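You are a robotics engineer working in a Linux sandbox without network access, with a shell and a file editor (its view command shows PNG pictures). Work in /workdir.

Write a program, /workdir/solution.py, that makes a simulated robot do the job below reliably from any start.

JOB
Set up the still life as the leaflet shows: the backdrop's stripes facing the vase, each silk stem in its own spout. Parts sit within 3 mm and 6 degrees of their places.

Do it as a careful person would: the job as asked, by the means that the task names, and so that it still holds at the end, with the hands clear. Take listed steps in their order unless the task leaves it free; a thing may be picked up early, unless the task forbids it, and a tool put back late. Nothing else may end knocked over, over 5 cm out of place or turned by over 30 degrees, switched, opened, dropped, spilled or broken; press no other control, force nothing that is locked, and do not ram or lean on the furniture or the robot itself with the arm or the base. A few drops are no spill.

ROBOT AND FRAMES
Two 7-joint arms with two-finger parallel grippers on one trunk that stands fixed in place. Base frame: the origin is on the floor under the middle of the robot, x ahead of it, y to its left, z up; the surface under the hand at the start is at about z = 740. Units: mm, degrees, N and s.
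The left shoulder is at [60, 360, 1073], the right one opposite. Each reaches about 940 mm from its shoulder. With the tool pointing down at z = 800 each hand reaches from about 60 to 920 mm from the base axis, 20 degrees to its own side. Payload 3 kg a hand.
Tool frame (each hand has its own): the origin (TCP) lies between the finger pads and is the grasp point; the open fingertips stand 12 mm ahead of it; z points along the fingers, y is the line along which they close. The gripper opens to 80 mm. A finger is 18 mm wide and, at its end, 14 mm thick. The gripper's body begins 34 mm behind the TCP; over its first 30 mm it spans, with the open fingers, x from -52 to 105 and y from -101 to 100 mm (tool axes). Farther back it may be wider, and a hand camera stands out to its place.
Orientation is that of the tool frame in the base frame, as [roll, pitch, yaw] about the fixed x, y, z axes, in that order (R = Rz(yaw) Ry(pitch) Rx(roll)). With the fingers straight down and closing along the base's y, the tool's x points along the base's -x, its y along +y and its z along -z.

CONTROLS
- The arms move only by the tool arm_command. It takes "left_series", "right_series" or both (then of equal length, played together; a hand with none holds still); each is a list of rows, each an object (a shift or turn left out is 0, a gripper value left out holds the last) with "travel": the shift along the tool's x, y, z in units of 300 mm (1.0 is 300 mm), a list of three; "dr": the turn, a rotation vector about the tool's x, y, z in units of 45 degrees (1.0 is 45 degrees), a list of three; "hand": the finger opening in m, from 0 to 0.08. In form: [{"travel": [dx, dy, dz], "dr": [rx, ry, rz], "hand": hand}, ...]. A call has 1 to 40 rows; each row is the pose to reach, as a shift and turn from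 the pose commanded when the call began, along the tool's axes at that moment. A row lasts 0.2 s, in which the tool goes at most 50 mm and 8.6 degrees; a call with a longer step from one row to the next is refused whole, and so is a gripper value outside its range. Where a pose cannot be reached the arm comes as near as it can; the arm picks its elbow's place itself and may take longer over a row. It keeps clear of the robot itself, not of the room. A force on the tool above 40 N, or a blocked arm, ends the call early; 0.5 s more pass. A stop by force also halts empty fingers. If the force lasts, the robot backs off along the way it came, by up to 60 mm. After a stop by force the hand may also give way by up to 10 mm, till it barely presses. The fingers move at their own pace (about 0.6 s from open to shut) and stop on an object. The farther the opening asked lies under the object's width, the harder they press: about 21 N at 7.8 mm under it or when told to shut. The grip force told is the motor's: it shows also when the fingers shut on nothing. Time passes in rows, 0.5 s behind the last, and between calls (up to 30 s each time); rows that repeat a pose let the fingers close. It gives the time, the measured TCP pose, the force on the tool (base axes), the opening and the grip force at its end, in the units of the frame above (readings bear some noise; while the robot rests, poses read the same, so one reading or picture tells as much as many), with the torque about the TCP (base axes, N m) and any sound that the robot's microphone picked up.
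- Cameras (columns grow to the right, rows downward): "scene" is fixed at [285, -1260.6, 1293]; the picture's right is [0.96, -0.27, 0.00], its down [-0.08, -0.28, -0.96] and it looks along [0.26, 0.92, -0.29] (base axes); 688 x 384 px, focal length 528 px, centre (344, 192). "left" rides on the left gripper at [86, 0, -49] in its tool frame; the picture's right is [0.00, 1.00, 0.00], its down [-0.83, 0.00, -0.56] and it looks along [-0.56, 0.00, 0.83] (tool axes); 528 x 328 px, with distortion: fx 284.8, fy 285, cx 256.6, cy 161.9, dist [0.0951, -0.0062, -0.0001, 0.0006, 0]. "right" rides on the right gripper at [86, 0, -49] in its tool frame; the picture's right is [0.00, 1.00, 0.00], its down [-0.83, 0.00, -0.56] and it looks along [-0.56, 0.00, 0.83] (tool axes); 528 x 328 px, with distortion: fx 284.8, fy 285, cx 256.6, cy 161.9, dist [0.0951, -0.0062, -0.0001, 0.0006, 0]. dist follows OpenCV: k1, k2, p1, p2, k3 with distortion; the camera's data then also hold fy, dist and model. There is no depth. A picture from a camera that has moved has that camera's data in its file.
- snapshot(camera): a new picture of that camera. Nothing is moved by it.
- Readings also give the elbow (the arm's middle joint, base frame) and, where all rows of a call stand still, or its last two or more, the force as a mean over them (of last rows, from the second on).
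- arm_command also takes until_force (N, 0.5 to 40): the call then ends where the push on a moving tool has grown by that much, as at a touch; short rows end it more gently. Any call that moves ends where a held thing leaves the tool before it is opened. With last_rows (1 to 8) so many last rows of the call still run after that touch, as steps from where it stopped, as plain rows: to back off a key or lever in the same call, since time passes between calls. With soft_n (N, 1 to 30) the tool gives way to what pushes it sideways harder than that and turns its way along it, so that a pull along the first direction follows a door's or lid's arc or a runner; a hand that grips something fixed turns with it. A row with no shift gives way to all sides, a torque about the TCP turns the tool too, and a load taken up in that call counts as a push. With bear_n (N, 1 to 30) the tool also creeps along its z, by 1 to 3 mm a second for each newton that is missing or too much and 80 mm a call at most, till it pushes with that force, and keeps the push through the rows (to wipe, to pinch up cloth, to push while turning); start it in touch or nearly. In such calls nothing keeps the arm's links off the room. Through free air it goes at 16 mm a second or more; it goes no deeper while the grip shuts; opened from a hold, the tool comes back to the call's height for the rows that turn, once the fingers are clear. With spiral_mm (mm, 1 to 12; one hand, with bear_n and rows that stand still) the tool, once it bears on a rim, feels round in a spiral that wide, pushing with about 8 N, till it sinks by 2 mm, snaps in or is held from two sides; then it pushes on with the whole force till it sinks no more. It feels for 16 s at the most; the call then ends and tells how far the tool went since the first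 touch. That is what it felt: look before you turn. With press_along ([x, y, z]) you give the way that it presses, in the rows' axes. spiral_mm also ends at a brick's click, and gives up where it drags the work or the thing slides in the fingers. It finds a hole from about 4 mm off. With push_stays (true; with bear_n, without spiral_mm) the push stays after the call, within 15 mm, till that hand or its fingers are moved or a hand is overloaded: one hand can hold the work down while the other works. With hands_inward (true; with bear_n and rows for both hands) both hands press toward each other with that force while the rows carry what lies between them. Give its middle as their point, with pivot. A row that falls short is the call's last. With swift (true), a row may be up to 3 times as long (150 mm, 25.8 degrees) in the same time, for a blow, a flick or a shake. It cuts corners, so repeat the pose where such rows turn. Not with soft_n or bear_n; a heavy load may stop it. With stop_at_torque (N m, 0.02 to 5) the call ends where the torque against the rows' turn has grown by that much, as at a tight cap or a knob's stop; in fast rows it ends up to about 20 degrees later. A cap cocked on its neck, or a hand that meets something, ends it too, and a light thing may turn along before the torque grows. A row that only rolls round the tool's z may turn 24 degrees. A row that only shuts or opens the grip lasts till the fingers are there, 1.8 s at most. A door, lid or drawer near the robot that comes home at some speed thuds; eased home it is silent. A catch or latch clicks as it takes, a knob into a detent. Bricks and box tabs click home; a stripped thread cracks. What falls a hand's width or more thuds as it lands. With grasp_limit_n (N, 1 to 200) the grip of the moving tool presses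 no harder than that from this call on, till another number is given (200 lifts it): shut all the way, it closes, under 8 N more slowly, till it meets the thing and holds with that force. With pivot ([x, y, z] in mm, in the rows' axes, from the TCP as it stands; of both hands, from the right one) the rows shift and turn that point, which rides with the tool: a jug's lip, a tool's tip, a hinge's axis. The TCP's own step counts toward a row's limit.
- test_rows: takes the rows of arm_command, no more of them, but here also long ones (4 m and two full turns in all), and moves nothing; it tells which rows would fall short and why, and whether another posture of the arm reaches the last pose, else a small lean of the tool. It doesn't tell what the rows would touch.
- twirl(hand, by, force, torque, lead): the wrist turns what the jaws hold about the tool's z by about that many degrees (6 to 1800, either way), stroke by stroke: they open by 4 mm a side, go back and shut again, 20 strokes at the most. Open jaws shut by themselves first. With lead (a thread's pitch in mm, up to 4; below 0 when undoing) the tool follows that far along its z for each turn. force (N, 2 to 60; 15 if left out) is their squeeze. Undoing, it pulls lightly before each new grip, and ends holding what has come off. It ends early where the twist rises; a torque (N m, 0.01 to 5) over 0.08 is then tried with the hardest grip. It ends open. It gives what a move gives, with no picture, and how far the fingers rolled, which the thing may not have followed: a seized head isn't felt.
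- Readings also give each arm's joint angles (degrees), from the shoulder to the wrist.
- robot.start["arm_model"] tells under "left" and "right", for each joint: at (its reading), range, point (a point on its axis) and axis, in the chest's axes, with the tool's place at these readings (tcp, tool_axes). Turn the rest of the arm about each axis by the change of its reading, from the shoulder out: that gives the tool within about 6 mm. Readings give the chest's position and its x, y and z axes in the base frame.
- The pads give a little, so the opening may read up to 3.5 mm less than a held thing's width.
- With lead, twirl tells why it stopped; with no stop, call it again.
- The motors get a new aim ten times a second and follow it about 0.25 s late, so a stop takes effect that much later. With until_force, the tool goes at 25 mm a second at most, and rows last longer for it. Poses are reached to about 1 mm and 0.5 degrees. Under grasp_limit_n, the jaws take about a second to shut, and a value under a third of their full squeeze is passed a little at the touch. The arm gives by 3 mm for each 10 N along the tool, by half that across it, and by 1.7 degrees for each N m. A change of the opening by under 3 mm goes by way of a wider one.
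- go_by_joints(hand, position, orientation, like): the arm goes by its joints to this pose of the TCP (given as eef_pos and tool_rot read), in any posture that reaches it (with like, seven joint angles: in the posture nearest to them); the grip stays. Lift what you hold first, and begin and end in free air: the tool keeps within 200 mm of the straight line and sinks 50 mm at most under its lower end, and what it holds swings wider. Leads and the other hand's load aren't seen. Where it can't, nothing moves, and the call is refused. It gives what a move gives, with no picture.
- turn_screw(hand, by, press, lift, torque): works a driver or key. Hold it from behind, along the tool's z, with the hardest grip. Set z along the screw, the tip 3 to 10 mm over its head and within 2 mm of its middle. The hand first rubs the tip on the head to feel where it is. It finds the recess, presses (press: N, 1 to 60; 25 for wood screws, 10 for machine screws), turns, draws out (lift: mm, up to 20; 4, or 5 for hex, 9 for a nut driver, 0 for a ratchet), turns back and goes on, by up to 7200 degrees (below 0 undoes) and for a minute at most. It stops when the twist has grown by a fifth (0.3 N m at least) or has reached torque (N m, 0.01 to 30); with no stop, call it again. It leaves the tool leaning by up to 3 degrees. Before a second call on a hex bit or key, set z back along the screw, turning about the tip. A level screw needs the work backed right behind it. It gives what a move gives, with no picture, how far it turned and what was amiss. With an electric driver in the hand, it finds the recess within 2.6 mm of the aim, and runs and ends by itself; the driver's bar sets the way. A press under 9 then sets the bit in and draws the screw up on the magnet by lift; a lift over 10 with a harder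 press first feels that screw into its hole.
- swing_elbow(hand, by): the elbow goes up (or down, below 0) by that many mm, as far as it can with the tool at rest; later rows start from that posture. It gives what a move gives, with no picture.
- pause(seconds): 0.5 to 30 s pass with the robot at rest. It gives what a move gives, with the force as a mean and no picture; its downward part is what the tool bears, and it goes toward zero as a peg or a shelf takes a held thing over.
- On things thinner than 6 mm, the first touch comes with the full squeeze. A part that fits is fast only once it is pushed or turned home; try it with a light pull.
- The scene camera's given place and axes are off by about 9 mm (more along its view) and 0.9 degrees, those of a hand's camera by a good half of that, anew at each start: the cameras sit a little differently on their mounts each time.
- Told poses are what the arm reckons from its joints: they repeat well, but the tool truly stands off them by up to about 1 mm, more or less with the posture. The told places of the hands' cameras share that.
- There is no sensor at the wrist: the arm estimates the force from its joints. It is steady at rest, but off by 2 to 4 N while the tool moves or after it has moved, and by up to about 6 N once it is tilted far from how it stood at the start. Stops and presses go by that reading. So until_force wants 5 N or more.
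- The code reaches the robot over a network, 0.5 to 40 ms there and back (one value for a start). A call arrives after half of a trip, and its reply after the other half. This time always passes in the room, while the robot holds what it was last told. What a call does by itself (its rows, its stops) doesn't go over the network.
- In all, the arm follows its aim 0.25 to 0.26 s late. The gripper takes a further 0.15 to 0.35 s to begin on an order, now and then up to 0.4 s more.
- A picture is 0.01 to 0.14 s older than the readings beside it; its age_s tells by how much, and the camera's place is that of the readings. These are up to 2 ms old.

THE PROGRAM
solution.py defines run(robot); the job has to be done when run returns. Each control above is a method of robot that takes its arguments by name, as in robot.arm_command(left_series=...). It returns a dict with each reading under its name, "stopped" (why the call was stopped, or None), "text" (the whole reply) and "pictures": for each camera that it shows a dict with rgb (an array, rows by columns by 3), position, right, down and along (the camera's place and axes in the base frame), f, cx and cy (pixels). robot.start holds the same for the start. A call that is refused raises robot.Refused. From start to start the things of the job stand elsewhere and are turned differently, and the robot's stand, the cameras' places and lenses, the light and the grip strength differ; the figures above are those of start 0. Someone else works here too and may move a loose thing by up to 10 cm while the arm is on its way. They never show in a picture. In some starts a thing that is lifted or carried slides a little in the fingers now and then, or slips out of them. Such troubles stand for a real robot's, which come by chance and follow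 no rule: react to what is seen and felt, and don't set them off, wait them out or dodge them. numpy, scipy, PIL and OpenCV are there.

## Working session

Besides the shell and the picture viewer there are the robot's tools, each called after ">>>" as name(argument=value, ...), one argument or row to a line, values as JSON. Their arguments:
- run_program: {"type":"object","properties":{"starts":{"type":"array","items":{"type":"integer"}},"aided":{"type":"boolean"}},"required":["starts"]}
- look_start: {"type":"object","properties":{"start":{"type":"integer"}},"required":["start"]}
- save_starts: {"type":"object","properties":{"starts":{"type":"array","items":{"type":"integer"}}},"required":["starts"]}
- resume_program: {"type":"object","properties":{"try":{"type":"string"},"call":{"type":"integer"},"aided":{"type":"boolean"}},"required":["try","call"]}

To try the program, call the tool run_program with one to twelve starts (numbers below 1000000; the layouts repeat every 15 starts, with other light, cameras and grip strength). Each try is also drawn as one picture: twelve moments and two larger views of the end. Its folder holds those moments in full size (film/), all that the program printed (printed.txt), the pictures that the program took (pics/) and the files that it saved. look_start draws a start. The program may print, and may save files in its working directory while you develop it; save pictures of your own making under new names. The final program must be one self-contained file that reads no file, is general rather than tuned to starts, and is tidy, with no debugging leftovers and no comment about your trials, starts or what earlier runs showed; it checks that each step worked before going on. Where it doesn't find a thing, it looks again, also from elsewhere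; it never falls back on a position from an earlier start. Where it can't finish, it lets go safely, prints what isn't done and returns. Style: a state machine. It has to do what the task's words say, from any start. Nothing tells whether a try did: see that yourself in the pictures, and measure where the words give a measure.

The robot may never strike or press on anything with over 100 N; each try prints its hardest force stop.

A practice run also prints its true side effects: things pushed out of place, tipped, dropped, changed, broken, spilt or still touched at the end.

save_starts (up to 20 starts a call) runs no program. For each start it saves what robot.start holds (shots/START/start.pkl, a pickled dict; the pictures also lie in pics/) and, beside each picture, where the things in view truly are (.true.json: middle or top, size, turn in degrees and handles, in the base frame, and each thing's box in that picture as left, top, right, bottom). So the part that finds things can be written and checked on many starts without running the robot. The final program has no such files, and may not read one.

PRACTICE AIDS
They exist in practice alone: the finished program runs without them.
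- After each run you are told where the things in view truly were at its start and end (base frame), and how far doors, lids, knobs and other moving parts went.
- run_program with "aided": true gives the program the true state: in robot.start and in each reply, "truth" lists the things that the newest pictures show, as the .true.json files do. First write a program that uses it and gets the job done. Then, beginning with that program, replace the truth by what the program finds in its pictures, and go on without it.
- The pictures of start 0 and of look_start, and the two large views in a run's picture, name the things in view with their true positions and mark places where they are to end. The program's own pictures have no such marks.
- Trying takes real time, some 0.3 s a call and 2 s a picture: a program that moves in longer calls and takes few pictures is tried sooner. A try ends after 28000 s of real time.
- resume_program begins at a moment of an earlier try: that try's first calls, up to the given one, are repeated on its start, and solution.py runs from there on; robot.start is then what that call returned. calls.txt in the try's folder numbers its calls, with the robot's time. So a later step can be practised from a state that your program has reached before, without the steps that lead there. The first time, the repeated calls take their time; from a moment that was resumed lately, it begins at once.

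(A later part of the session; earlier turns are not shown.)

```bash
cd /workdir/dev; cat src/c_view.py src/d_parts.py | tail -c +29001; cat src/e_find.py
```

```text
f __init__(self, name, bare, length, head, probes):
        super().__init__(name, bare, length, [((0, 0, bare + 4), (0, 0, bare + 8), 4.5), head], probes)
        low = self.holds((51, 58, 65, 72), (0,), (0, 10, 20), (3, 4.5, 7, 10))
        anywhere = self.holds(range(bare - 5, 12, -6), (0,), range(-36, 37, 12), (3, 5, 9), (0, 180))
        across_head = self.holds([head[0][2]], (0,), range(-36, 37, 12), (7,), range(0, 360, 20))
        self.grips = [
            self.stalk_grip([(g, cost + 0.3 * (g[2, 3] - 50) + 25 * abs(g[2, 2] + 0.2)) for g, cost in low]),
            self.stalk_grip([(g, cost + 0.1 * abs(g[2, 3] - 0.6 * bare) + 15 * abs(g[2, 2])) for g, cost in anywhere]),
            Grip([(g, 50 + 40 * abs(g[2, 1])) for g, _ in across_head], 60, (20, 54), blocks=self.blocks()[:2])]
        astride = self.holds([bare + 19], (0, 2, 4), (-8, 0, 8), (-6, -4, -2, 1), (80, 90, 100, 260, 270, 280))
        astride = [shifted(g, side * Y) for (g, _), side in itertools.product(astride, (-10, -5, 0, 5, 10))]
        self.pusher = Grip([(g, 40 * abs(g[2, 0]) + 4 * norm(g[:2, 3] * [1, 0.7])) for g in astride], 52, (49, 55), 52, self.blocks())

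    def misfit(self, T, seat):
        return norm(T[:3, 3] - seat[:3, 3]), angle(T[:3, 2], seat[:3, 2])


def leaflet(foot, across, tip, width):
    """A lens from a height on the stem to a point beside it."""
    foot, tip = foot * Z, across * Y + tip * Z
    side = unit(np.cross(X, tip - foot))
    profile = ((0, 0), (0.12, 0.3), (0.3, 0.8), (0.5, 1), (0.75, 0.72), (1, 0))
    return np.array([foot + t * (tip - foot) + w * width * way for t, w in profile for way in (side, -side, 0.22 * X, -0.22 * X)])


class Leaf(Stem):
    """Its leaflets spread along y, in pairs and with one at the top."""

    def __init__(self, name, bare, pairs, top, boxes, inside):
        blades = [leaflet(foot, side * across, tip, width) for foot, across, tip, width in pairs for side in (1, -1)]
        blades += [leaflet(*top), np.r_[oval(STEM_RADIUS, STEM_RADIUS, bare - 1, 8), oval(STEM_RADIUS, STEM_RADIUS, top[0], 8)]]
        length = top[2]
        outside = [(13, bare - 20), (13, bare - 10), (12, length + 6), (30, bare + 30)]
        inside, outside = (np.array([(0, side * y, z) for y, z in points for side in (1, -1)]) for points in (inside, outside))
        super().__init__(name, bare, length, [((0, -y, low), (0, y, high), 2.5) for y, low, high in boxes],
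                         [(inside, name, 1), (outside, name, -0.7)], blades)
        rolls = [side * roll for side in (1, -1) for roll in range(35, 71, 5)]
        standing = self.holds((55, 60, 64), rolls, (10, 17, 24), (9,), (180,))
        lying = self.holds((54, 60, 66), range(-30, 31, 15), (0, 12, 24), (2, 3, 5, 9))
        self.grips = [self.stalk_grip([*standing, *lying]),
                      self.stalk_grip(self.holds(range(20, 70, 12), range(-75, 90, 15), (-24, 0, 24), (2, 4, 9), (0, 180)))]

    def sharpened(self, T, views, loose):
        return fit(Rod(0, self.bare, tip=True), T, views, (1, 1, 1.5, 1, 1, 0), (3, 2, 2))[0]

    def believed(self, seen, reckoned):
        """The fingers keep its roll better than the pictures show it."""
        return pose(seen[:3, 3], axes(seen[:3, 2], reckoned[:3, 0]))

    def settled(self, T):
        return pose(T[:3, 3] - 1.8 * Z, axes(T[:3, 2] * [1, 1, 0], Z))

    def resting(self, T):
        """Sagging as far as the spout lets it, so that it does not roll along a finger."""
        pivot = apply(T, SPOUT_DEPTH / 2 * Z)
        return pose(pivot, turn(unit(np.cross(Z, T[:3, 2])), 3)) @ pose(-pivot) @ T


def bloom(name, bare):
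    points = np.r_[line((bare + 12) * Z, (bare + 30) * Z, 5), oval(11, 11, bare + 24, 6)]
    return Flower(name, bare, bare + 35, ((-5.5, -5.5, bare + 22), (5.5, 5.5, bare + 22), 14), [(points, name, 1)])


# In the leaflet's order.
PARTS = {
    "backdrop": Backdrop(),
    "vase": Vase(),
    "lid": Lid(),
    "rose": bloom("rose", 100),
    "daisy": Flower("daisy", 130, 148, ((-14, -14, 143), (14, 14, 143), 6.5),
                    [(line(133 * Z, 141 * Z, 2), "daisy", 1), (line(136 * Z, 150 * Z, 4), "stalk", -0.3)]),
    "poppy": bloom("poppy", 120),
    "sprig": Leaf("sprig", 80, [(foot, 21.5, foot + 24.4, 8.3) for foot in (79.5, 102.2, 124.9)], (123.6, 0, 155.2, 8),
                  [(21, 83, 152)], [(12, 92), (12, 115), (12, 138), (3, 145)]),
    "fern": Leaf("fern", 82, [(81.6 + 58.8 * t, 24.7 - 25.3 * t + 7.7 * t * t, 94.5 + 55 * t, 3.3) for t in np.linspace(0, 1, 9)],
                 (140.8, 0, 158, 3.1), [(20, 86, 108), (12, 108, 132), (5, 132, 155)],
                 [(7, 87), (13, 90), (9, 102), (7, 118), (3, 138)]),
}
STEMS = list(SPOUTS)


# ---------------------------------------------------------------- finding things in pictures

def rim(low, high, step):
    """Points round a level rectangle."""
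    points = lattice(low, high, step)
    return points[np.isclose(points[:, :2], low[:2]).any(1) | np.isclose(points[:, :2], high[:2]).any(1)]


def find_stage(view):
    probes = [(rim((-66, -130, 0), (40, 130, 0), 35), "white", 1),
              (rim((-100, -165, BOARD_LEVEL), (108, 165, BOARD_LEVEL), 40), "white", -0.7),
              (apply(RING, oval(24.5, 40.6, 2.6, 16)), "white", -0.3)]
    poses = spread_out(pose((0, 0, STAGE_HEIGHT)), (480, -300, 0), (900, 300, 0), 8, (-10, 0, 10))
    for guess in peaks(poses, evidence([view], poses, probes), 4, 30):
        T, share = fit(STAGE, guess, [view], (15, 15, 6, 0.5, 0.5, 6), (12, 8, 5, 3, 2, 2))
        if share > 0.45:
            return pose((*T[:2, 3], STAGE_HEIGHT), axes(Z, T[:3, 0]))
    return None


def find_leaflet(views, stage):
    inside = np.r_[line((0, -200, 5), (0, 200, 5), 25), line((0, 204, 5), (0, 204, 120), 25)]
    probes = [(apply(LEAFLET_LEAN, inside), "white", 1),
              (np.r_[line((-9, -200, 0), (-9, 200, 0), 25), line((-4, 222, 0), (40, 222, 0), 9)], "white", -1)]
    poses = spread_out(stage, (130, -310, TABLE_LEVEL), (260, -200, TABLE_LEVEL), 5, range(-10, 11, 2))
    guess = poses[np.argmax(evidence(views, poses, probes))]
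    T, share = fit(LEAFLET, guess, views, (6, 10, 0, 0, 0, 2), (6, 4, 3, 2))
    return T if share > 0.2 else None


def views_of(views, T, part, count=5):
    """The nearest few views that show a part."""
    points = apply(T, part.balls[:, :3])
    shown = [(view.shows(view.project(points), view.depth(points)).mean(), view) for view in views]
    shown = [(norm(view.eye - points.mean(0)) / share, k, view) for k, (share, view) in enumerate(shown) if share > 0.3]
    return [view for *_, view in sorted(shown)[:count]]


def refit(part, T, views, loose=3.0, shape=None, wobble=0.7):
    """A part's pose as the views show it, if it is about at T; else None."""
    spread = [loose] * 5 + [0 if isinstance(part, Flower) else 2 * loose]
    wobble *= len(views) > 1
    T, share = fit(shape or part.shape, T, views, spread, (12, 8, 5, 3, 2, 2), wobble)
    if part.ends and shape is None:
        shifts = np.arange(-1.0, 1.01, 1 / 32) * part.middle[2] / 3
        shift = shifts[np.argmax(evidence(views, [T @ pose(s * Z) for s in shifts], part.ends) - 0.12 * abs(shifts / shifts[0]))]
        other = fit(part.shape, T @ pose(shift * Z), views, spread, (5, 3, 2, 2), wobble)
        T, share = other if abs(shift) < 4 or other[1] > share - 0.08 else (T, share)
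    if share < 0.35:
        return None
    return T if shape else part.sharpened(T, views, loose)


def find_backdrop(views, stage):
    """In the holder or the slot, either way round."""
    part = PARTS["backdrop"]
    poses = np.array([stage @ place @ pose(y * Y) @ half for place in (HOLDER, SLOT)
                      for y in range(-100, 101, 4) for half in Part.twins])
    facing = [[view for view in views if unit(view.eye - apply(T, part.middle)) @ T[:3, 0] < -0.25] for T in poses]
    scores = [evidence(near, [T], part.probes)[0] for T, near in zip(poses, facing)]
    best = np.argmax(scores)
    near = views_of(facing[best], poses[best], part)
    return refit(part, poses[best], near, 4, part.sunk_shape) if scores[best] > 0.5 and near else None


def standing(stage, low, high, step, yaws):
    """Upright poses all over a rectangle, each on the table, the board or the stage."""
    poses = spread_out(np.eye(4), (*low, TABLE_LEVEL), (*high, TABLE_LEVEL), step, yaws)
    for low, high in (BOARD, PLINTH):
        poses[((poses[:, :2, 3] > low[:2]) & (poses[:, :2, 3] < high[:2])).all(1), 2, 3] = high[2]
    return stage @ poses


def find_solid(name, views, stage, room, seat):
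    """The vase or the lid: first the likely places, then the best fit among its turns at each."""
    part, best = PARTS[name], (0.42, None)
    poses = standing(stage, (-270, -480), (340, 480), 12, (0, 60, 120))
    poses = np.array([*poses[room.distance(poses[:, :3, 3] + 30 * Z) > 15], *([] if seat is None else [seat])])
    tilts = [(0, 0, 0)] + [(0, 28, 0), (0, -28, 0), (16, 0, 0), (-16, 0, 0)] * (name == "lid")
    turns = [turn(Z, yaw) @ from_rotvec(tilt) for yaw in range(0, 180, 15) for tilt in tilts]
    for place in peaks(poses, evidence(views, poses, part.probes), 5, 60):
        near = views_of(views, place, part)
        poses = np.array([pose(place[:3, 3] + part.middle + by - R @ part.middle, R)
                          for R in turns for by in lattice((-10, -10, -6), (10, 10, 6), 7)])
        scores = evidence(near, poses, part.probes).reshape(len(turns), -1)
        for k in np.argsort(-scores.max(1))[:4] if len(near) > 1 and best[0] < 0.6 else ():
            guess = poses[k * scores.shape[1] + np.argmax(scores[k])]
            T, share = fit(part.shape, guess, [copy.copy(view) for view in near], (10, 10, 10, 12, 12, 12),
                           (10, 8, 6, 4, 3, 2, 2), wobble=0.7)
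            if share > best[0] and evidence(near, [T], part.probes)[0] > 0.6:
                best = share, T
    return best[1]


def strokes(view, known):
    """Straight green strokes that no known stem explains, each as the normal of its plane of sight and its end rays."""
    mask = (view.channel("green") > 0.018) & (view.open_to > 30)
    for name in set(known) & set(STEMS):
        for low, high, rounding in PARTS[name].boxes:
            mask &= ~view.hull(apply(known[name], corners(np.subtract(low, rounding), np.add(high, rounding))), 3)
    count, labels = cv2.connectedComponents(cv2.dilate(mask.astype(np.uint8), None, iterations=2))
    pixels, labels, found = np.argwhere(mask)[:, ::-1], labels[mask], []
    random = np.random.default_rng(0)
    for label in np.nonzero(np.bincount(labels, minlength=count) > 20)[0]:
        rays = view.rays(pixels[labels == label])
        for _ in range(3):
            if len(rays) < 20:
                break
            normals = unit(np.cross(*rays[random.integers(len(rays), size=(2, 60))]))
            off = abs(rays @ normals.T) * view.f[0]
            near = off[:, np.argmax((off < 2).sum(0) * (norm(normals) > 0.5))] < 5
            for _ in range(2):
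                normal, way, _ = np.linalg.eigh(rays[near].T @ rays[near])[1].T
                near = abs(rays @ normal) * view.f[0] < 4
            run = rays[near] @ way
            if len(run) > 12 and np.ptp(run) * view.f[0] > 14:
                found.append((view, normal, rays[near][[np.argmin(run), np.argmax(run)]]))
            rays = rays[abs(rays @ normal) * view.f[0] > 6]
    return found


def over_table(stage, point):
    x, y, z = apply(inv(stage), point)
    return -300 < x < 420 and -520 < y < 620 and -40 < z < 280


def green_lines(views, stage, known):
    """Lines in space along which the views agree on green: poses at their middles, z along them."""
    poses = []
    for (one, n1, rays1), (two, n2, rays2) in itertools.combinations([s for v in views for s in strokes(v, known)], 2):
        if one is two or norm(np.cross(n1, n2)) < 0.12:
            continue
        way = unit(np.cross(n1, n2))
        ends = np.array([a.eye + rays * ((b.eye - a.eye) @ n / (rays @ n + 1e-9))[:, None]
                         for a, rays, b, n in ((one, rays1, two, n2), (two, rays2, one, n1))])
        run = np.sort(ends @ way, axis=1)
        low, high = run[:, 0].max(), run[:, 1].min()
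        middle = ends[0, 0] + way * ((low + high) / 2 - ends[0, 0] @ way)
        if high - low > 20 and np.ptp(run) < 200 and over_table(stage, middle):
            poses.append(pose(middle, axes(way, -Z if abs(way[2]) < 0.95 else X)))
    if not poses:
        return []
    scores = evidence(views, poses, [(line(-25 * Z, 25 * Z, 5), "stalk", 1)])
    lines = []
    for k in np.argsort(-scores)[:200]:
        ends = apply(poses[k], [-20 * Z, 20 * Z])
        if scores[k] > 0.4 and all(norm(apply(inv(T), ends)[:, :2]).max() > 5 for T in lines):
            lines.append(poses[k])
    return lines[:24]


def find_stems(names, views, stage, known, seats):
    """Tries each stem in the rack's holes, in its seat and along the green lines, to see where it fits best."""
    lines, offers, found = green_lines(views, stage, known), [], {}
    for name in names:
        part = PARTS[name]
        rolls = range(0, 180, 30) if part.is_leaf else (0,)
        holes = [stage @ pose(hole) for hole in RACK_HOLES] + [seats[name]] * (seats[name] is not None)
        groups = [(0.3, [T @ pose(R=from_rotvec(tilt) @ turn(Z, roll)) for roll in rolls
                         for tilt in lattice((-2.5, -2.5, 0), (2.5, 2.5, 0), 2.5)]) for T in holes]
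        groups += [(0, [T @ pose(R=turn(X, flip) @ turn(Z, roll)) @ pose(-s * Z) for flip in (0, 180) for roll in rolls
                        for s in np.arange(8, part.length if part.is_leaf else part.bare, 3)]) for T in lines]
        for bonus, poses in groups:
            scores = evidence(views_of(views, poses[len(poses) // 4], part, 8), poses, part.probes)
            offers.append((scores.max() + bonus, name, poses[np.argmax(scores)], part.sunk_shape if bonus else None))
    for score, name, T, shape in sorted(offers, key=lambda offer: -offer[0]):
        middle = apply(T, PARTS[name].bare / 2 * Z)
        taken = any(norm(apply(inv(K), middle) * [1, 1, 0]) < 3 and norm(apply(K, 70 * Z) - middle) < 80
                    for other, K in {**known, **found}.items() if other in STEMS)
        near = [copy.copy(view) for view in views_of(views, T, PARTS[name])]
        if score > 1.1 and name not in found and not taken and len(near) > 1:
            T = refit(PARTS[name], T, near, 3, shape)
            if T is not None:
                found[name] = T
    return found


def green_spots(views, stage, known):
    """Places at which some picture shows a stroke that is still unexplained, the longest first."""
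    spots = []
    for view, _, rays in sorted((s for v in views for s in strokes(v, known)), key=lambda s: s[2][0] @ s[2][1]):
        ray = rays.mean(0)
        spot = view.eye + ray * (STAGE_HEIGHT - view.eye[2]) / min(ray[2], -1e-3)
        if over_table(stage, spot) and all(norm(spot - other) > 90 for other in spots):
            spots.append(spot)
    return spots[:3]
```

```bash
cd /workdir/dev; cat src/f_bench.py
```

```text
# ---------------------------------------------------------------- the bench and the ways of looking at it

def sight_line(azimuth, elevation):
    return turn(Z, azimuth) @ turn(Y, elevation) @ X


def eye_pose(target, distance, azimuth, elevation, roll=0):
    """The tool pose from which the hand's camera looks at a point."""
    sight = sight_line(azimuth, elevation)
    return pose(target - distance * sight, axes(sight, turn(Z, azimuth) @ Y) @ turn(Z, roll)) @ inv(CAMERA)


class Bench:
    """What is known of the table and the things on it."""

    # Where to look from for an overall view: hand, point in the stage's frame, azimuth, elevation.
    ROUND = [("left", (70, 340, 0), -30, 85), ("left", (-60, 400, 0), -60, 68), ("left", (-70, 290, 0), 10, 55),
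             ("left", (-160, 130, 0), -15, 66), ("left", (140, 170, 0), -15, 75), ("right", (150, 20, 0), 25, 72),
             ("right", (60, -260, 0), 30, 70), ("right", (-120, -280, 0), 10, 62), ("right", (-130, -20, 0), 0, 62)]

    def __init__(self, robot):
        self.readings = {k: v for k, v in robot.start.items() if k != "pictures"}
        self.arms = {name: Arm(robot, name, self.readings) for name in HANDS}
        self.stage = self.leaflet = None
        self.places = {}
        self.leeway = dict.fromkeys(PARTS, 1.0)
        self.searching = True
        self.random = np.random.default_rng(1)

    def other(self, arm):
        return self.arms[HANDS[1 - HANDS.index(arm.name)]]

    def nearest_arm(self, point):
        return self.arms["left" if point[1] > 0 else "right"]

    def base_of(self, name):
        """The pose of what a part belongs on: level, at its due height and turned the way of the stage."""
        base = PARTS[name].base
        if base == "stage":
            return self.stage
        T, seat = self.places[base], self.seat_of(base)
        return pose((*T[:2, 3], seat[2, 3]), axes(Z, T[:3, 0] * np.sign(T[:3, 0] @ seat[:3, 0])))

    def seat_of(self, name):
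        """Where a part belongs, or None while what is to bear it is not in place."""
        if PARTS[name].base == "stage" or self.is_seated(PARTS[name].base):
            return self.base_of(name) @ PARTS[name].seat
        return None

    def is_seated(self, name):
        return (self.misfit(name) < self.leeway[name] * np.array(PARTS[name].tolerance)).all()

    def misfit(self, name):
        seat = self.seat_of(name)
        return np.full(2, np.inf) if seat is None or name not in self.places else PARTS[name].misfit(self.places[name], seat)

    def is_sunk(self, name):
        """Whether its lower end sticks in a hole or a slot."""
        T = self.places[name]
        return T[2, 2] > 0.6 and self.space(without=name).distance(apply(T, line(2 * Z, 26 * Z, 4))).min() < -1.5

    def shape_of(self, name):
        """The looks of a part with its lower end hidden, if it is."""
        return PARTS[name].sunk_shape if self.is_sunk(name) else None

    def furniture(self):
        if self.stage is None:
            return [ROBOT_BASE, block(np.eye(4), (300, -2000, 0), (2000, 2000, 1015)),
                    block(np.eye(4), (1000, -2000, 0), (2000, 2000, 2500))]
        leaflet = self.stage @ pose((135, -255, TABLE_LEVEL)) if self.leaflet is None else self.leaflet
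        half = 260 if self.leaflet is None else 214
        return [ROBOT_BASE, block(leaflet @ LEAFLET_LEAN, (-3, -half, 0), (200, half, 332)),
                *(block(self.stage, *box) for box in ROOM + ON_TABLE)]

    def space(self, arm=None, without=None):
        """The room, the parts at their places and, for one arm, the other arm."""
        blocks = self.furniture()
        if self.stage is not None and self.searching:
            blocks.append(block(self.stage, (-300, -500, 0), (400, 500, 145)))
            if "backdrop" not in self.places:
                blocks.append(block(self.stage @ HOLDER, (-15, -230, 0), (15, 230, 252)))
        for name, T in self.places.items():
            if name != without:
                blocks += PARTS[name].blocks(T)
        return Space(blocks, NOTHING if arm is None else self.other(arm).body())

    def look(self, arm):
        blocks = []
        if self.stage is not None:
            blocks = [block(self.stage, *box) for box in ON_TABLE]
            if "backdrop" in self.places:
                blocks.append(block(self.places["backdrop"], (-1.5, -130, 0), (1.5, 130, 250)))
        other = self.other(arm)
        return arm.look(blocks, other.body(hand=hand_balls(other.opening)))

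    def clear_of_stems(self, views, name):
        """The views without what the stems cover, but for this one."""
        spheres = [PARTS[other].balls_at(T) for other, T in self.places.items() if other in STEMS and other != name]
        return [view.behind(np.concatenate([NOTHING, *spheres])) for view in views]

    def go(self, arm, poses, costs, space=None):
        """Goes to the handiest of some tool poses, if there is one that it can get to."""
        space = self.space(arm) if space is None else space
        poses = np.array(poses)
        room = space.hand_room(poses, arm.hand)
        costs = np.array(costs, float) + 0.5 * np.maximum(0, 50 - room)
        guess = costs + [0.02 * d + 0.15 * a for d, a in (gap(arm.T, T) for T in poses)]
        found = []
        for k in np.argsort(guess):
            if not np.isfinite(costs[k]) or len(found) >= 6 and guess[k] > min(found)[0] - 15 or len(found) >= 14:
                break
            way = arm.posture([poses[k]], space, margin=20) if room[k] > 25 else None
            if way:
                found.append((way[1] + costs[k], k, way[0][0]))
        for _, k, q in sorted(found)[:5]:
            route = arm.route(q, space)
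            if route:
                with contextlib.suppress(Barred):
                    arm.travel(route, poses[k])
                    return True
        return False

    def park(self, arm):
        side = 1 if arm.name == "left" else -1
        rest = [pose((x, side * y, z), TOOL_DOWN) for x, y, z in ((340, 560, 1170), (380, 620, 1220), (300, 500, 1250))]
        if min(gap(arm.T, T)[0] for T in rest) > 20 and not self.go(arm, rest, (0, 20, 20)):
            raise Trouble(f"the {arm.name} arm cannot get out of the way")

    def glance(self, arm, target, distance, azimuth, elevation):
        """A picture from about this direction, in a list that is empty if there is no way to take it."""
        self.park(self.other(arm))
        changes = list(itertools.product((0, 60), (0, -20, 20), (0, 10, -15), (0, -35, 35)))
        poses = [eye_pose(target, distance + d, azimuth + a, elevation + e, r) for d, a, e, r in changes]
        return [self.look(arm)] if self.go(arm, poses, np.abs(changes) @ [0.3, 1, 1.5, 0.5]) else []

    def pictures(self, arm, targets, ways, costs, count, along=None, space=None):
        """Pictures of some points from the best of some ways of looking, from directions that differ well.

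        along: the direction of a stem, round which the directions are to differ.
        """
        target, other, views = np.mean(targets, axis=0), self.other(arm), []
        poses = np.array([eye_pose(target, *way) for way in ways])
        eyes, sights = (poses @ CAMERA)[:, :3, 3], (poses @ CAMERA)[:, :3, 2]
        hidden = Space(self.space().blocks, other.body(hand=hand_balls(other.opening))).hidden(eyes, targets)
        costs = np.where(hidden < 0.6, costs + 150 * hidden, np.inf)
        if along is not None:
            costs += 120 * (sights @ along) ** 2
        while len(views) < count and self.go(arm, poses, costs, space):
            views.append(self.look(arm))
            last = views[-1].T[:3, 2]
            apart = angle(sights, last) if along is None else angle(np.cross(sights, along), np.cross(last, along))
            apart = np.minimum(apart, 180 - apart)
            costs = np.where(apart > 15, costs + 4 * np.maximum(0, 45 - apart), np.inf)
        return views

    def look_round(self, arm, targets, distance, count=2, along=None, facing=None):
        """Pictures from above and from the sides, with the other arm out of the way. facing: the side to be seen."""
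        self.park(self.other(arm))
        ways = np.array(list(itertools.product((0, 70, 140), range(-125, 126, 25), (20, 40, 60, 75, 88), (0, -50, 50))))
        costs = abs(ways - [0, 0, 50, 0]) @ [0.3, 0, 0.4, 0.1]
        if facing is not None:
            costs += 300 * np.maximum(0, 0.6 + np.array([sight_line(a, e) for _, a, e, _ in ways]) @ facing)
        return self.pictures(arm, targets, ways + [distance, 0, 0, 0], costs, count, along)

    def watch(self, arm, targets, distance, elevation, widest, along=None, space=None):
        """Pictures of the stage from the front and from this arm's side."""
        side = 1 if arm.name == "right" else -1
        ways = np.array(list(itertools.product((0, 45, 100), range(-20, widest + 1, 10), (0, 12, 28), range(-135, 181, 45))))
        costs = abs(ways - [0, 45, 0, 0]) @ [0.35, 0.15, 0.7, 0]
        return self.pictures(arm, targets, (ways + [distance, 0, elevation, 0]) * [1, side, 1, 1], costs, 2, along, space)

    def watch_seat(self, arm, name, seat, space=None):
        part = PARTS[name]
        return self.watch(arm, apply(seat, part.foot), *part.watching, seat[:3, 2] if name in STEMS else None, space)

    def inspect(self, name, arm):
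        """Measures a part anew from close by; returns the views, or none if it was not there."""
        part, T = PARTS[name], self.places[name]
        if name in STEMS:
            targets = apply(T, line(6 * Z, part.bare * Z, 12))
            targets = targets[Space(self.space(without=name).blocks).distance(targets) > 0.5]
            views = self.look_round(arm, targets, 190, along=T[:3, 2])
        elif name == "backdrop":
            views = self.look_round(arm, apply(T, lattice((-4, -90, 130), (-4, 90, 240), 90)), 280, facing=-T[:3, 0])
        else:
            views = self.look_round(arm, apply(T, oval(20, 42, 1.9 * part.middle[2], 6)), 190)
        views = self.clear_of_stems(views, name)
        T = refit(part, T, views, 3, self.shape_of(name)) if len(views) > 1 else None
        if T is None:
            return []
        self.places[name] = T
        return views

    def find_stage(self):
        for name, y, azimuth in (("right", -50, 15), ("left", 50, -15), ("right", -200, 0), ("left", 250, 0)):
            for view in self.glance(self.arms[name], np.array([680, y, STAGE_HEIGHT]), 480, azimuth, 62):
                self.stage = find_stage(view)
            if self.stage is not None:
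                return
        raise Trouble("the stage is not to be seen")

    def calibrate(self, arm):
        """Finds how the camera sits on this hand, and the stage's place, from views all round the stage."""
        side, views = 1 if arm.name == "right" else -1, []
        for azimuth, elevation in ((0, 56), (65, 48), (90, 86), (-45, 52), (-80, 88)):
            views += self.glance(arm, self.stage[:3, 3], 310, side * azimuth, elevation)
        top = apply(self.stage, lattice((-65, -125, 0), (40, 125, 0), 12))
        white = np.concatenate([colours[seen] for colours, seen in (view.sample(view.raw, top) for view in views)])
        white = np.median(white / white.mean(1, keepdims=True).clip(1), axis=0)
        for view in views:
            view.white, view.channels = white.astype(np.float32), {}
        self.stage, share, mount = fit(STAGE, self.stage, views, (10, 10, 3, 0.02, 0.02, 2), (12, 8, 5, 3, 2, 2, 2),
                                       wobble=0.25, mount=(5, 5, 5, 0.6, 0.6, 0.6))
        if share < 0.45 or len(views) < 3:
            raise Trouble(f"the {arm.name} camera does not make out the stage")
        arm.mount, arm.white = arm.mount @ mount, white
        return views

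    def overview(self, scatter):
        """Pictures of the whole table, from places that are scattered by so much."""
        views = []
        for name, point, azimuth, elevation in self.ROUND:
            x, y, a, e = self.random.uniform(-scatter, scatter, 4)
            target = apply(self.stage, np.add(point, (2 * x, 2 * y, 0)))
            views += self.glance(self.arms[name], target, 400, azimuth + a, min(elevation + e / 2, 88))
        return views

    def identify(self, names, views):
        """Enters the places of those of these parts that the views show."""
        if self.leaflet is None:
            self.leaflet = find_leaflet(views, self.stage)
        for name in names:
            if name == "backdrop":
                T = find_backdrop(views, self.stage)
                for view in views * (T is not None):
                    view.cover([block(T, (-1.5, -130, 0), (1.5, 130, 250))])
            elif name not in STEMS:
                T = find_solid(name, views, self.stage, Space(self.furniture()), self.seat_of(name))
            if name not in STEMS and T is not None:
                self.places[name] = T
        for _ in range(2):
            stems = [name for name in names if name in STEMS and name not in self.places]
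            if stems:
                seats = {name: self.seat_of(name) for name in stems}
                self.places.update(find_stems(stems, views, self.stage, self.places, seats))
```

```bash
cd /workdir/dev; cat src/g_plan.py
```

```text
# ---------------------------------------------------------------- planning a part's way

class Move:
    """A part's way in one hand: the hold, the part's poses at either end and the arm's posture to begin with."""

    def __init__(self, name, arm, grip, hold, lift, to_seat):
        self.name, self.part, self.arm, self.grip, self.hold = name, PARTS[name], arm, grip, hold
        self.lift, self.to_seat = lift, to_seat
        self.start = self.goal = self.posture = self.cost = None
        self.taken_at = self.reckoned = self.lifted_posture = None

    def pick_path(self, start):
        """The tool's poses: looking, ready, at the part, lifted."""
        at = start @ self.hold
        ready = at @ pose(-50 * Z)
        return [shifted(ready, start[:3, :3] @ self.part.peek), ready, at, shifted(at, self.lift)]

    def place_path(self, goal):
        """The tool's poses: arrival, over the place, at the place, drawn back."""
        at = goal @ self.hold
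        if self.to_seat:
            over = goal @ self.part.entry[0] @ self.hold
            return [shifted(over, self.part.hover * goal[:3, 2]), over, at, at @ pose(-50 * Z)]
        return [shifted(at, self.lift), shifted(at, self.lift / 4), at, at @ pose(-50 * Z)]

    @property
    def held(self):
        """Where the part is while it is in the hand."""
        return self.arm.T @ inv(self.hold)


def crowding(space, poses, grip):
    """A cost for each tool pose: how close the hand comes to things there and on its way in; infinite if it hits."""
    space, cost = space.around(poses[:, :3, 3], 260), np.zeros(len(poses))
    checks = [(0, PALM[::9], 4, 0, 0), (0, finger_balls(np.mean(grip.width)), -0.7, 0, 7)]
    for back in (0, 20, 45):
        checks += [(back, finger_balls(grip.opening), -0.7, 4, 7), (back, PALM, 4, 22, 1.5)]
    for back, hand, least, plenty, weight in checks:
        free = np.isfinite(cost)
        room = space.hand_room(poses[free] @ pose(-back * Z), hand)
        cost[free] += np.where(room < least, np.inf, weight * (np.maximum(0, plenty - room) + 4 * np.maximum(0, 1 - room))
                               / (1 + back / 10))
    return cost


class Planner(Bench):
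    """Chooses what to move next, with which hand and which hold."""

    def __init__(self, robot):
        super().__init__(robot)
        self.tried = {name: [] for name in PARTS}
        self.failures = {(name, hand): 0 for name in PARTS for hand in HANDS}

    def lift_of(self, name):
        """Out of a hole or slot along the part, else straight up."""
        return 55 * (self.places[name][:3, 2] if self.is_sunk(name) else Z)

    def goals(self, name, to_seat):
        """The poses that a part may be brought to, and their costs."""
        spots = [(T, 0) for T in [self.seat_of(name)] if T is not None] if to_seat else self.free_spots(name)
        twins = np.array(ROLLS if name in STEMS and not to_seat else PARTS[name].twins)
        return np.reshape([T @ twins for T, _ in spots], (-1, 4, 4)), np.repeat([cost for _, cost in spots], len(twins))

    def free_spots(self, name):
        """Poses in which a part can lie on the board with room round it, each with a cost."""
        part = PARTS[name]
        if part.rest is None:
            return []
        centre = apply(part.rest, part.middle) * [1, 1, 0]
        poses = spread_out(self.stage, (-170, -330, BOARD_LEVEL), (60, 330, BOARD_LEVEL), 25, range(0, 360, 45))
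        poses = poses @ shifted(part.rest, -centre)
        points = part.balls[::3, :3] @ poses[:, :3, :3].transpose(0, 2, 1) + poses[:, None, :3, 3]
        on_board = apply(inv(self.stage), points)[..., :2]
        edge = np.minimum(on_board - BOARD[0][:2], BOARD[1][:2] - on_board).min((1, 2))
        things = [block(self.stage, *box) for box in ON_TABLE[1:]] + [block(self.stage, (30, -170, 0), (200, 170, 250))]
        things += [b for other, T in self.places.items() if other != name for b in PARTS[other].blocks(T)]
        room = Space(things).hand_room(poses, part.balls[::3])
        costs = np.maximum(0, 45 - room) + np.maximum(0, 50 - edge)
        scores = np.where((room > 12) & (edge > 20), 200 - costs + self.random.uniform(0, 3, len(costs)), 0)
        spots = [T for side in (1, -1) for T in peaks(poses, scores * (side * on_board[..., 1].mean(1) > 0), 7, 50)]
        return [(T, costs[np.argmin(abs(poses - T).sum((1, 2)))]) for T in spots]

    @staticmethod
    def reach(arm, paths, costs, space, near, tries=2):
        """The best of some paths that the arm can follow, as (cost, index, first posture)."""
        found = []
        for k in np.argsort(costs)[:3 * tries]:
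            if np.isfinite(costs[k]) and len(found) < tries:
                way = arm.posture(paths(k), space, near, key=2)
                if way:
                    found.append((costs[k] + way[1], k, way[0][0]))
        return min(found, default=None)

    @staticmethod
    def tool_costs(poses, grip, arm, space):
        """For tool poses: near the end of the reach, pointing upward, or among things."""
        wrists, spare = arm.chain.wrists(poses)
        possible = (poses[:, 2, 2] < 0.4) & (spare > 4)
        costs = np.where(possible, 2 * np.maximum(0, 20 - spare) + 60 * np.maximum(0, poses[:, 2, 2] + 0.2), np.inf)
        if possible.any():
            costs[possible] += crowding(space, poses[possible], grip)
            costs[possible] += 3 * np.maximum(0, 72 - space.distance(wrists[possible]))
        return costs

    def placing_costs(self, move, goals, space):
        poses = goals[0] @ move.hold
        return self.tool_costs(poses, move.grip, move.arm, space) + 25 * abs(poses[:, 1, 2]) + goals[1]

    @staticmethod
    def crossing(arm, poses):
        """The cost of coming to a seat from the other arm's side, where that one has to watch."""
        inward = poses[:, 1, 2] * (1 if arm.name == "left" else -1)
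        return np.where(inward > 0.5, np.inf, 250 * np.maximum(0, inward - 0.15))

    def moves_with(self, arm, grip, name, to_seat, goals, space):
        """A few good ways to take a part to one of the goals with this arm and grip."""
        starts, lift = self.places[name] @ np.array(PARTS[name].twins), self.lift_of(name)
        poses = (starts[None] @ grip.holds[:, None]).reshape(-1, 4, 4)
        costs = np.repeat(grip.costs, len(starts)) + self.tool_costs(poses, grip, arm, space)
        costs += 25 * (poses[:, 2, 2] + 1) * (len(starts) > 2)
        for tool in self.tried[name]:
            costs += 40 * (norm(poses[:, :3, 3] - tool[:3, 3]) < 6) * (norm(poses[:, :3, 2] - tool[:3, 2]) < 0.2)
        costs, options, moves = costs.reshape(len(grip.holds), -1), [], []
        for k in np.argsort(costs.min(1)):
            if not np.isfinite(costs[k].min()) or len(options) >= 50:
                break
            move = Move(name, arm, grip, grip.holds[k], lift, to_seat)
            ends = self.placing_costs(move, goals, space)
            if to_seat:
                ends += self.crossing(arm, goals[0] @ move.hold) + 60 * self.failures[name, arm.name]
            if np.isfinite(ends.min()):
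                options.append((costs[k].min() + ends.min(), k, move, ends))
        for _, k, move, ends in sorted(options):
            pick = self.reach(arm, lambda j: move.pick_path(starts[j]), costs[k], space, arm.home)
            place = pick and self.reach(arm, lambda j: move.place_path(goals[0][j]), ends, space, pick[2])
            if place:
                move.start, move.posture, move.goal = starts[pick[1]], pick[2], goals[0][place[1]]
                move.cost = pick[0] + place[0]
                moves.append(move)
            if len(moves) >= 5:
                break
        return moves

    def lifts(self, name, to_seat, arms):
        """Ways to lift a part and bring it to its seat or to a free spot."""
        goals, space, moves = self.goals(name, to_seat), self.space(without=name), []
        for grip in PARTS[name].grips[:1 if to_seat else None]:
            if len(goals[0]) and not any(move.cost < 130 for move in moves):
                for arm in arms:
                    moves += self.moves_with(arm, grip, name, to_seat, goals, space)
        return moves

    def pushes(self, name, arms):
        """Ways to push a lying flower, with its head between the open fingers, to where it can be lifted."""
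        part, start, space = PARTS[name], self.places[name], self.space(without=name)
        if part.pusher is None or abs(start[2, 2]) > 0.35:
            return
        poses = ((start @ np.array(part.twins))[None] @ part.pusher.holds[:, None]).reshape(-1, 4, 4)
        for arm in arms:
            first = np.repeat(part.pusher.costs, len(part.twins)) + self.tool_costs(poses, part.pusher, arm, space)
            tools, first = poses[np.isfinite(first)], first[np.isfinite(first)]
            for length, swerve in itertools.product((80, 140, 200), (-12, 0, 12)) if len(tools) else ():
                way = length * turn(Z, swerve) @ unit(start[:3, 2] * [1, 1, 0])
                track = [shifted(start, s * way + 4 * Z) for s in np.linspace(0, 1, 12)]
                ground = oval(50, 50, STAGE_HEIGHT + TABLE_LEVEL - 5, 8) + apply(track[-1], part.length * Z) * [1, 1, 0]
                if space.hand_room(track, part.balls).min() < -1 or space.distance(ground).max() > 0:
                    continue
                costs = first + np.max([self.tool_costs(tools + pose(s * way) - np.eye(4), part.pusher, arm, space)
                                        for s in (0.25, 0.5, 1)], axis=0)
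                moves = [Move(name, arm, part.pusher, inv(start) @ tool, way, False) for tool in tools]
                found = self.reach(arm, lambda j: moves[j].pick_path(start), costs, space, arm.home, 3)
                with self.supposing({**self.places, name: shifted(start, way)}):
                    later = found and [move.cost for to_seat in (True, False)
                                       for move in self.lifts(name, to_seat, self.arms.values())]
                if later:
                    move = moves[found[1]]
                    move.start, move.posture, move.goal = start, found[2], shifted(start, way)
                    move.cost = found[0] + min(later) + 0.3 * length + abs(swerve)
                    yield move

    def plan(self, name, to_seat, arms=None):
        """The best way to take a part to its seat, or else out of its corner, or None."""
        arms = arms or self.arms.values()
        moves = self.lifts(name, to_seat, arms) or ([] if to_seat else self.pushes(name, arms))
        return min(moves, key=lambda move: move.cost, default=None)

    @contextlib.contextmanager
    def supposing(self, places):
        kept, self.places = self.places, places
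        try:
            yield
        finally:
            self.places = kept

    def aim_at_goal(self, move):
        """Chooses the goal for a part that is in the hand, and the posture there; tells whether there is one."""
        goals, space = self.goals(move.name, move.to_seat), self.space()
        if not len(goals[0]):
            return False
        costs = self.placing_costs(move, goals, space)
        if move.to_seat:
            costs += np.minimum(self.crossing(move.arm, goals[0] @ move.hold), 200)
        place = self.reach(move.arm, lambda j: move.place_path(goals[0][j]), costs, space, move.arm.q, 6)
        if place:
            move.goal, move.posture = goals[0][place[1]], place[2]
        return bool(place)

    def in_the_way(self, name):
        """The loose parts that have to be put aside before this one is moved."""
        part, T, seat = PARTS[name], self.places[name], self.seat_of(name)
        rise = unit(self.lift_of(name))
        swept = Space([b for by in range(9, 70, 3) for b in part.blocks(shifted(T, by * rise))])
        landing = Space([b for by in range(0, 70, 10) for b in part.blocks(seat @ pose(by * Z))])
        for other in PARTS:
            if other == name or other not in self.places or self.is_seated(other):
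                continue
            spheres = PARTS[other].balls_at(self.places[other])
            near = [(space.distance(spheres[:, :3]) - spheres[:, 3]).min() for space in (swept, landing)]
            x, y, _ = apply(inv(self.stage), spheres[:, :3]).T
            if near[0] < (8 if name == "backdrop" else -0.5) or near[1] < 12:
                yield other
            elif name == "backdrop" and near[1] < 200 and x.max() > 40:
                if x.mean() > 58 and abs(y.mean()) < 190 or self.effort(other, seat) > self.effort(other, T) + 60:
                    yield other

    def effort(self, name, backdrop):
        """How hard it would be to put a part aside with the backdrop at this pose."""
        with self.supposing({**self.places, "backdrop": backdrop}):
            move = self.plan(name, False)
        return move.cost if move else np.inf

    def hindering(self, name):
        """The loose parts that the arm would meet if it took this one as though it lay alone, the nearest first."""
        fixed = {other: T for other, T in self.places.items() if other == name or self.is_seated(other)}
        with self.supposing(fixed):
            move = self.plan(name, True) or self.plan(name, False)
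        if not move:
            return []
        hand = hand_balls(move.grip.opening, move.part.balls_at(inv(move.hold)))
        body = np.concatenate([move.arm.body(q, hand) for q in move.arm.trace(move.posture, move.pick_path(move.start))])
        room = {other: (Space(PARTS[other].blocks(T)).distance(body[:, :3]) - body[:, 3]).min()
                for other, T in self.places.items() if other not in fixed}
        return sorted((other for other in room if room[other] < 30), key=room.get)

    def next_move(self, name):
        """First what lies in the way; then the part itself, by way of a free spot if no hold suits both ends."""
        def options():
            yield from (self.plan(other, False) for other in self.in_the_way(name))
            yield self.plan(name, True) or self.plan(name, False)
            yield from (self.plan(other, False) for other in self.hindering(name))

        move = next(filter(None, options()), None)
        if not move:
            raise Trouble(f"there is no way to take the {name}")
        return move
```

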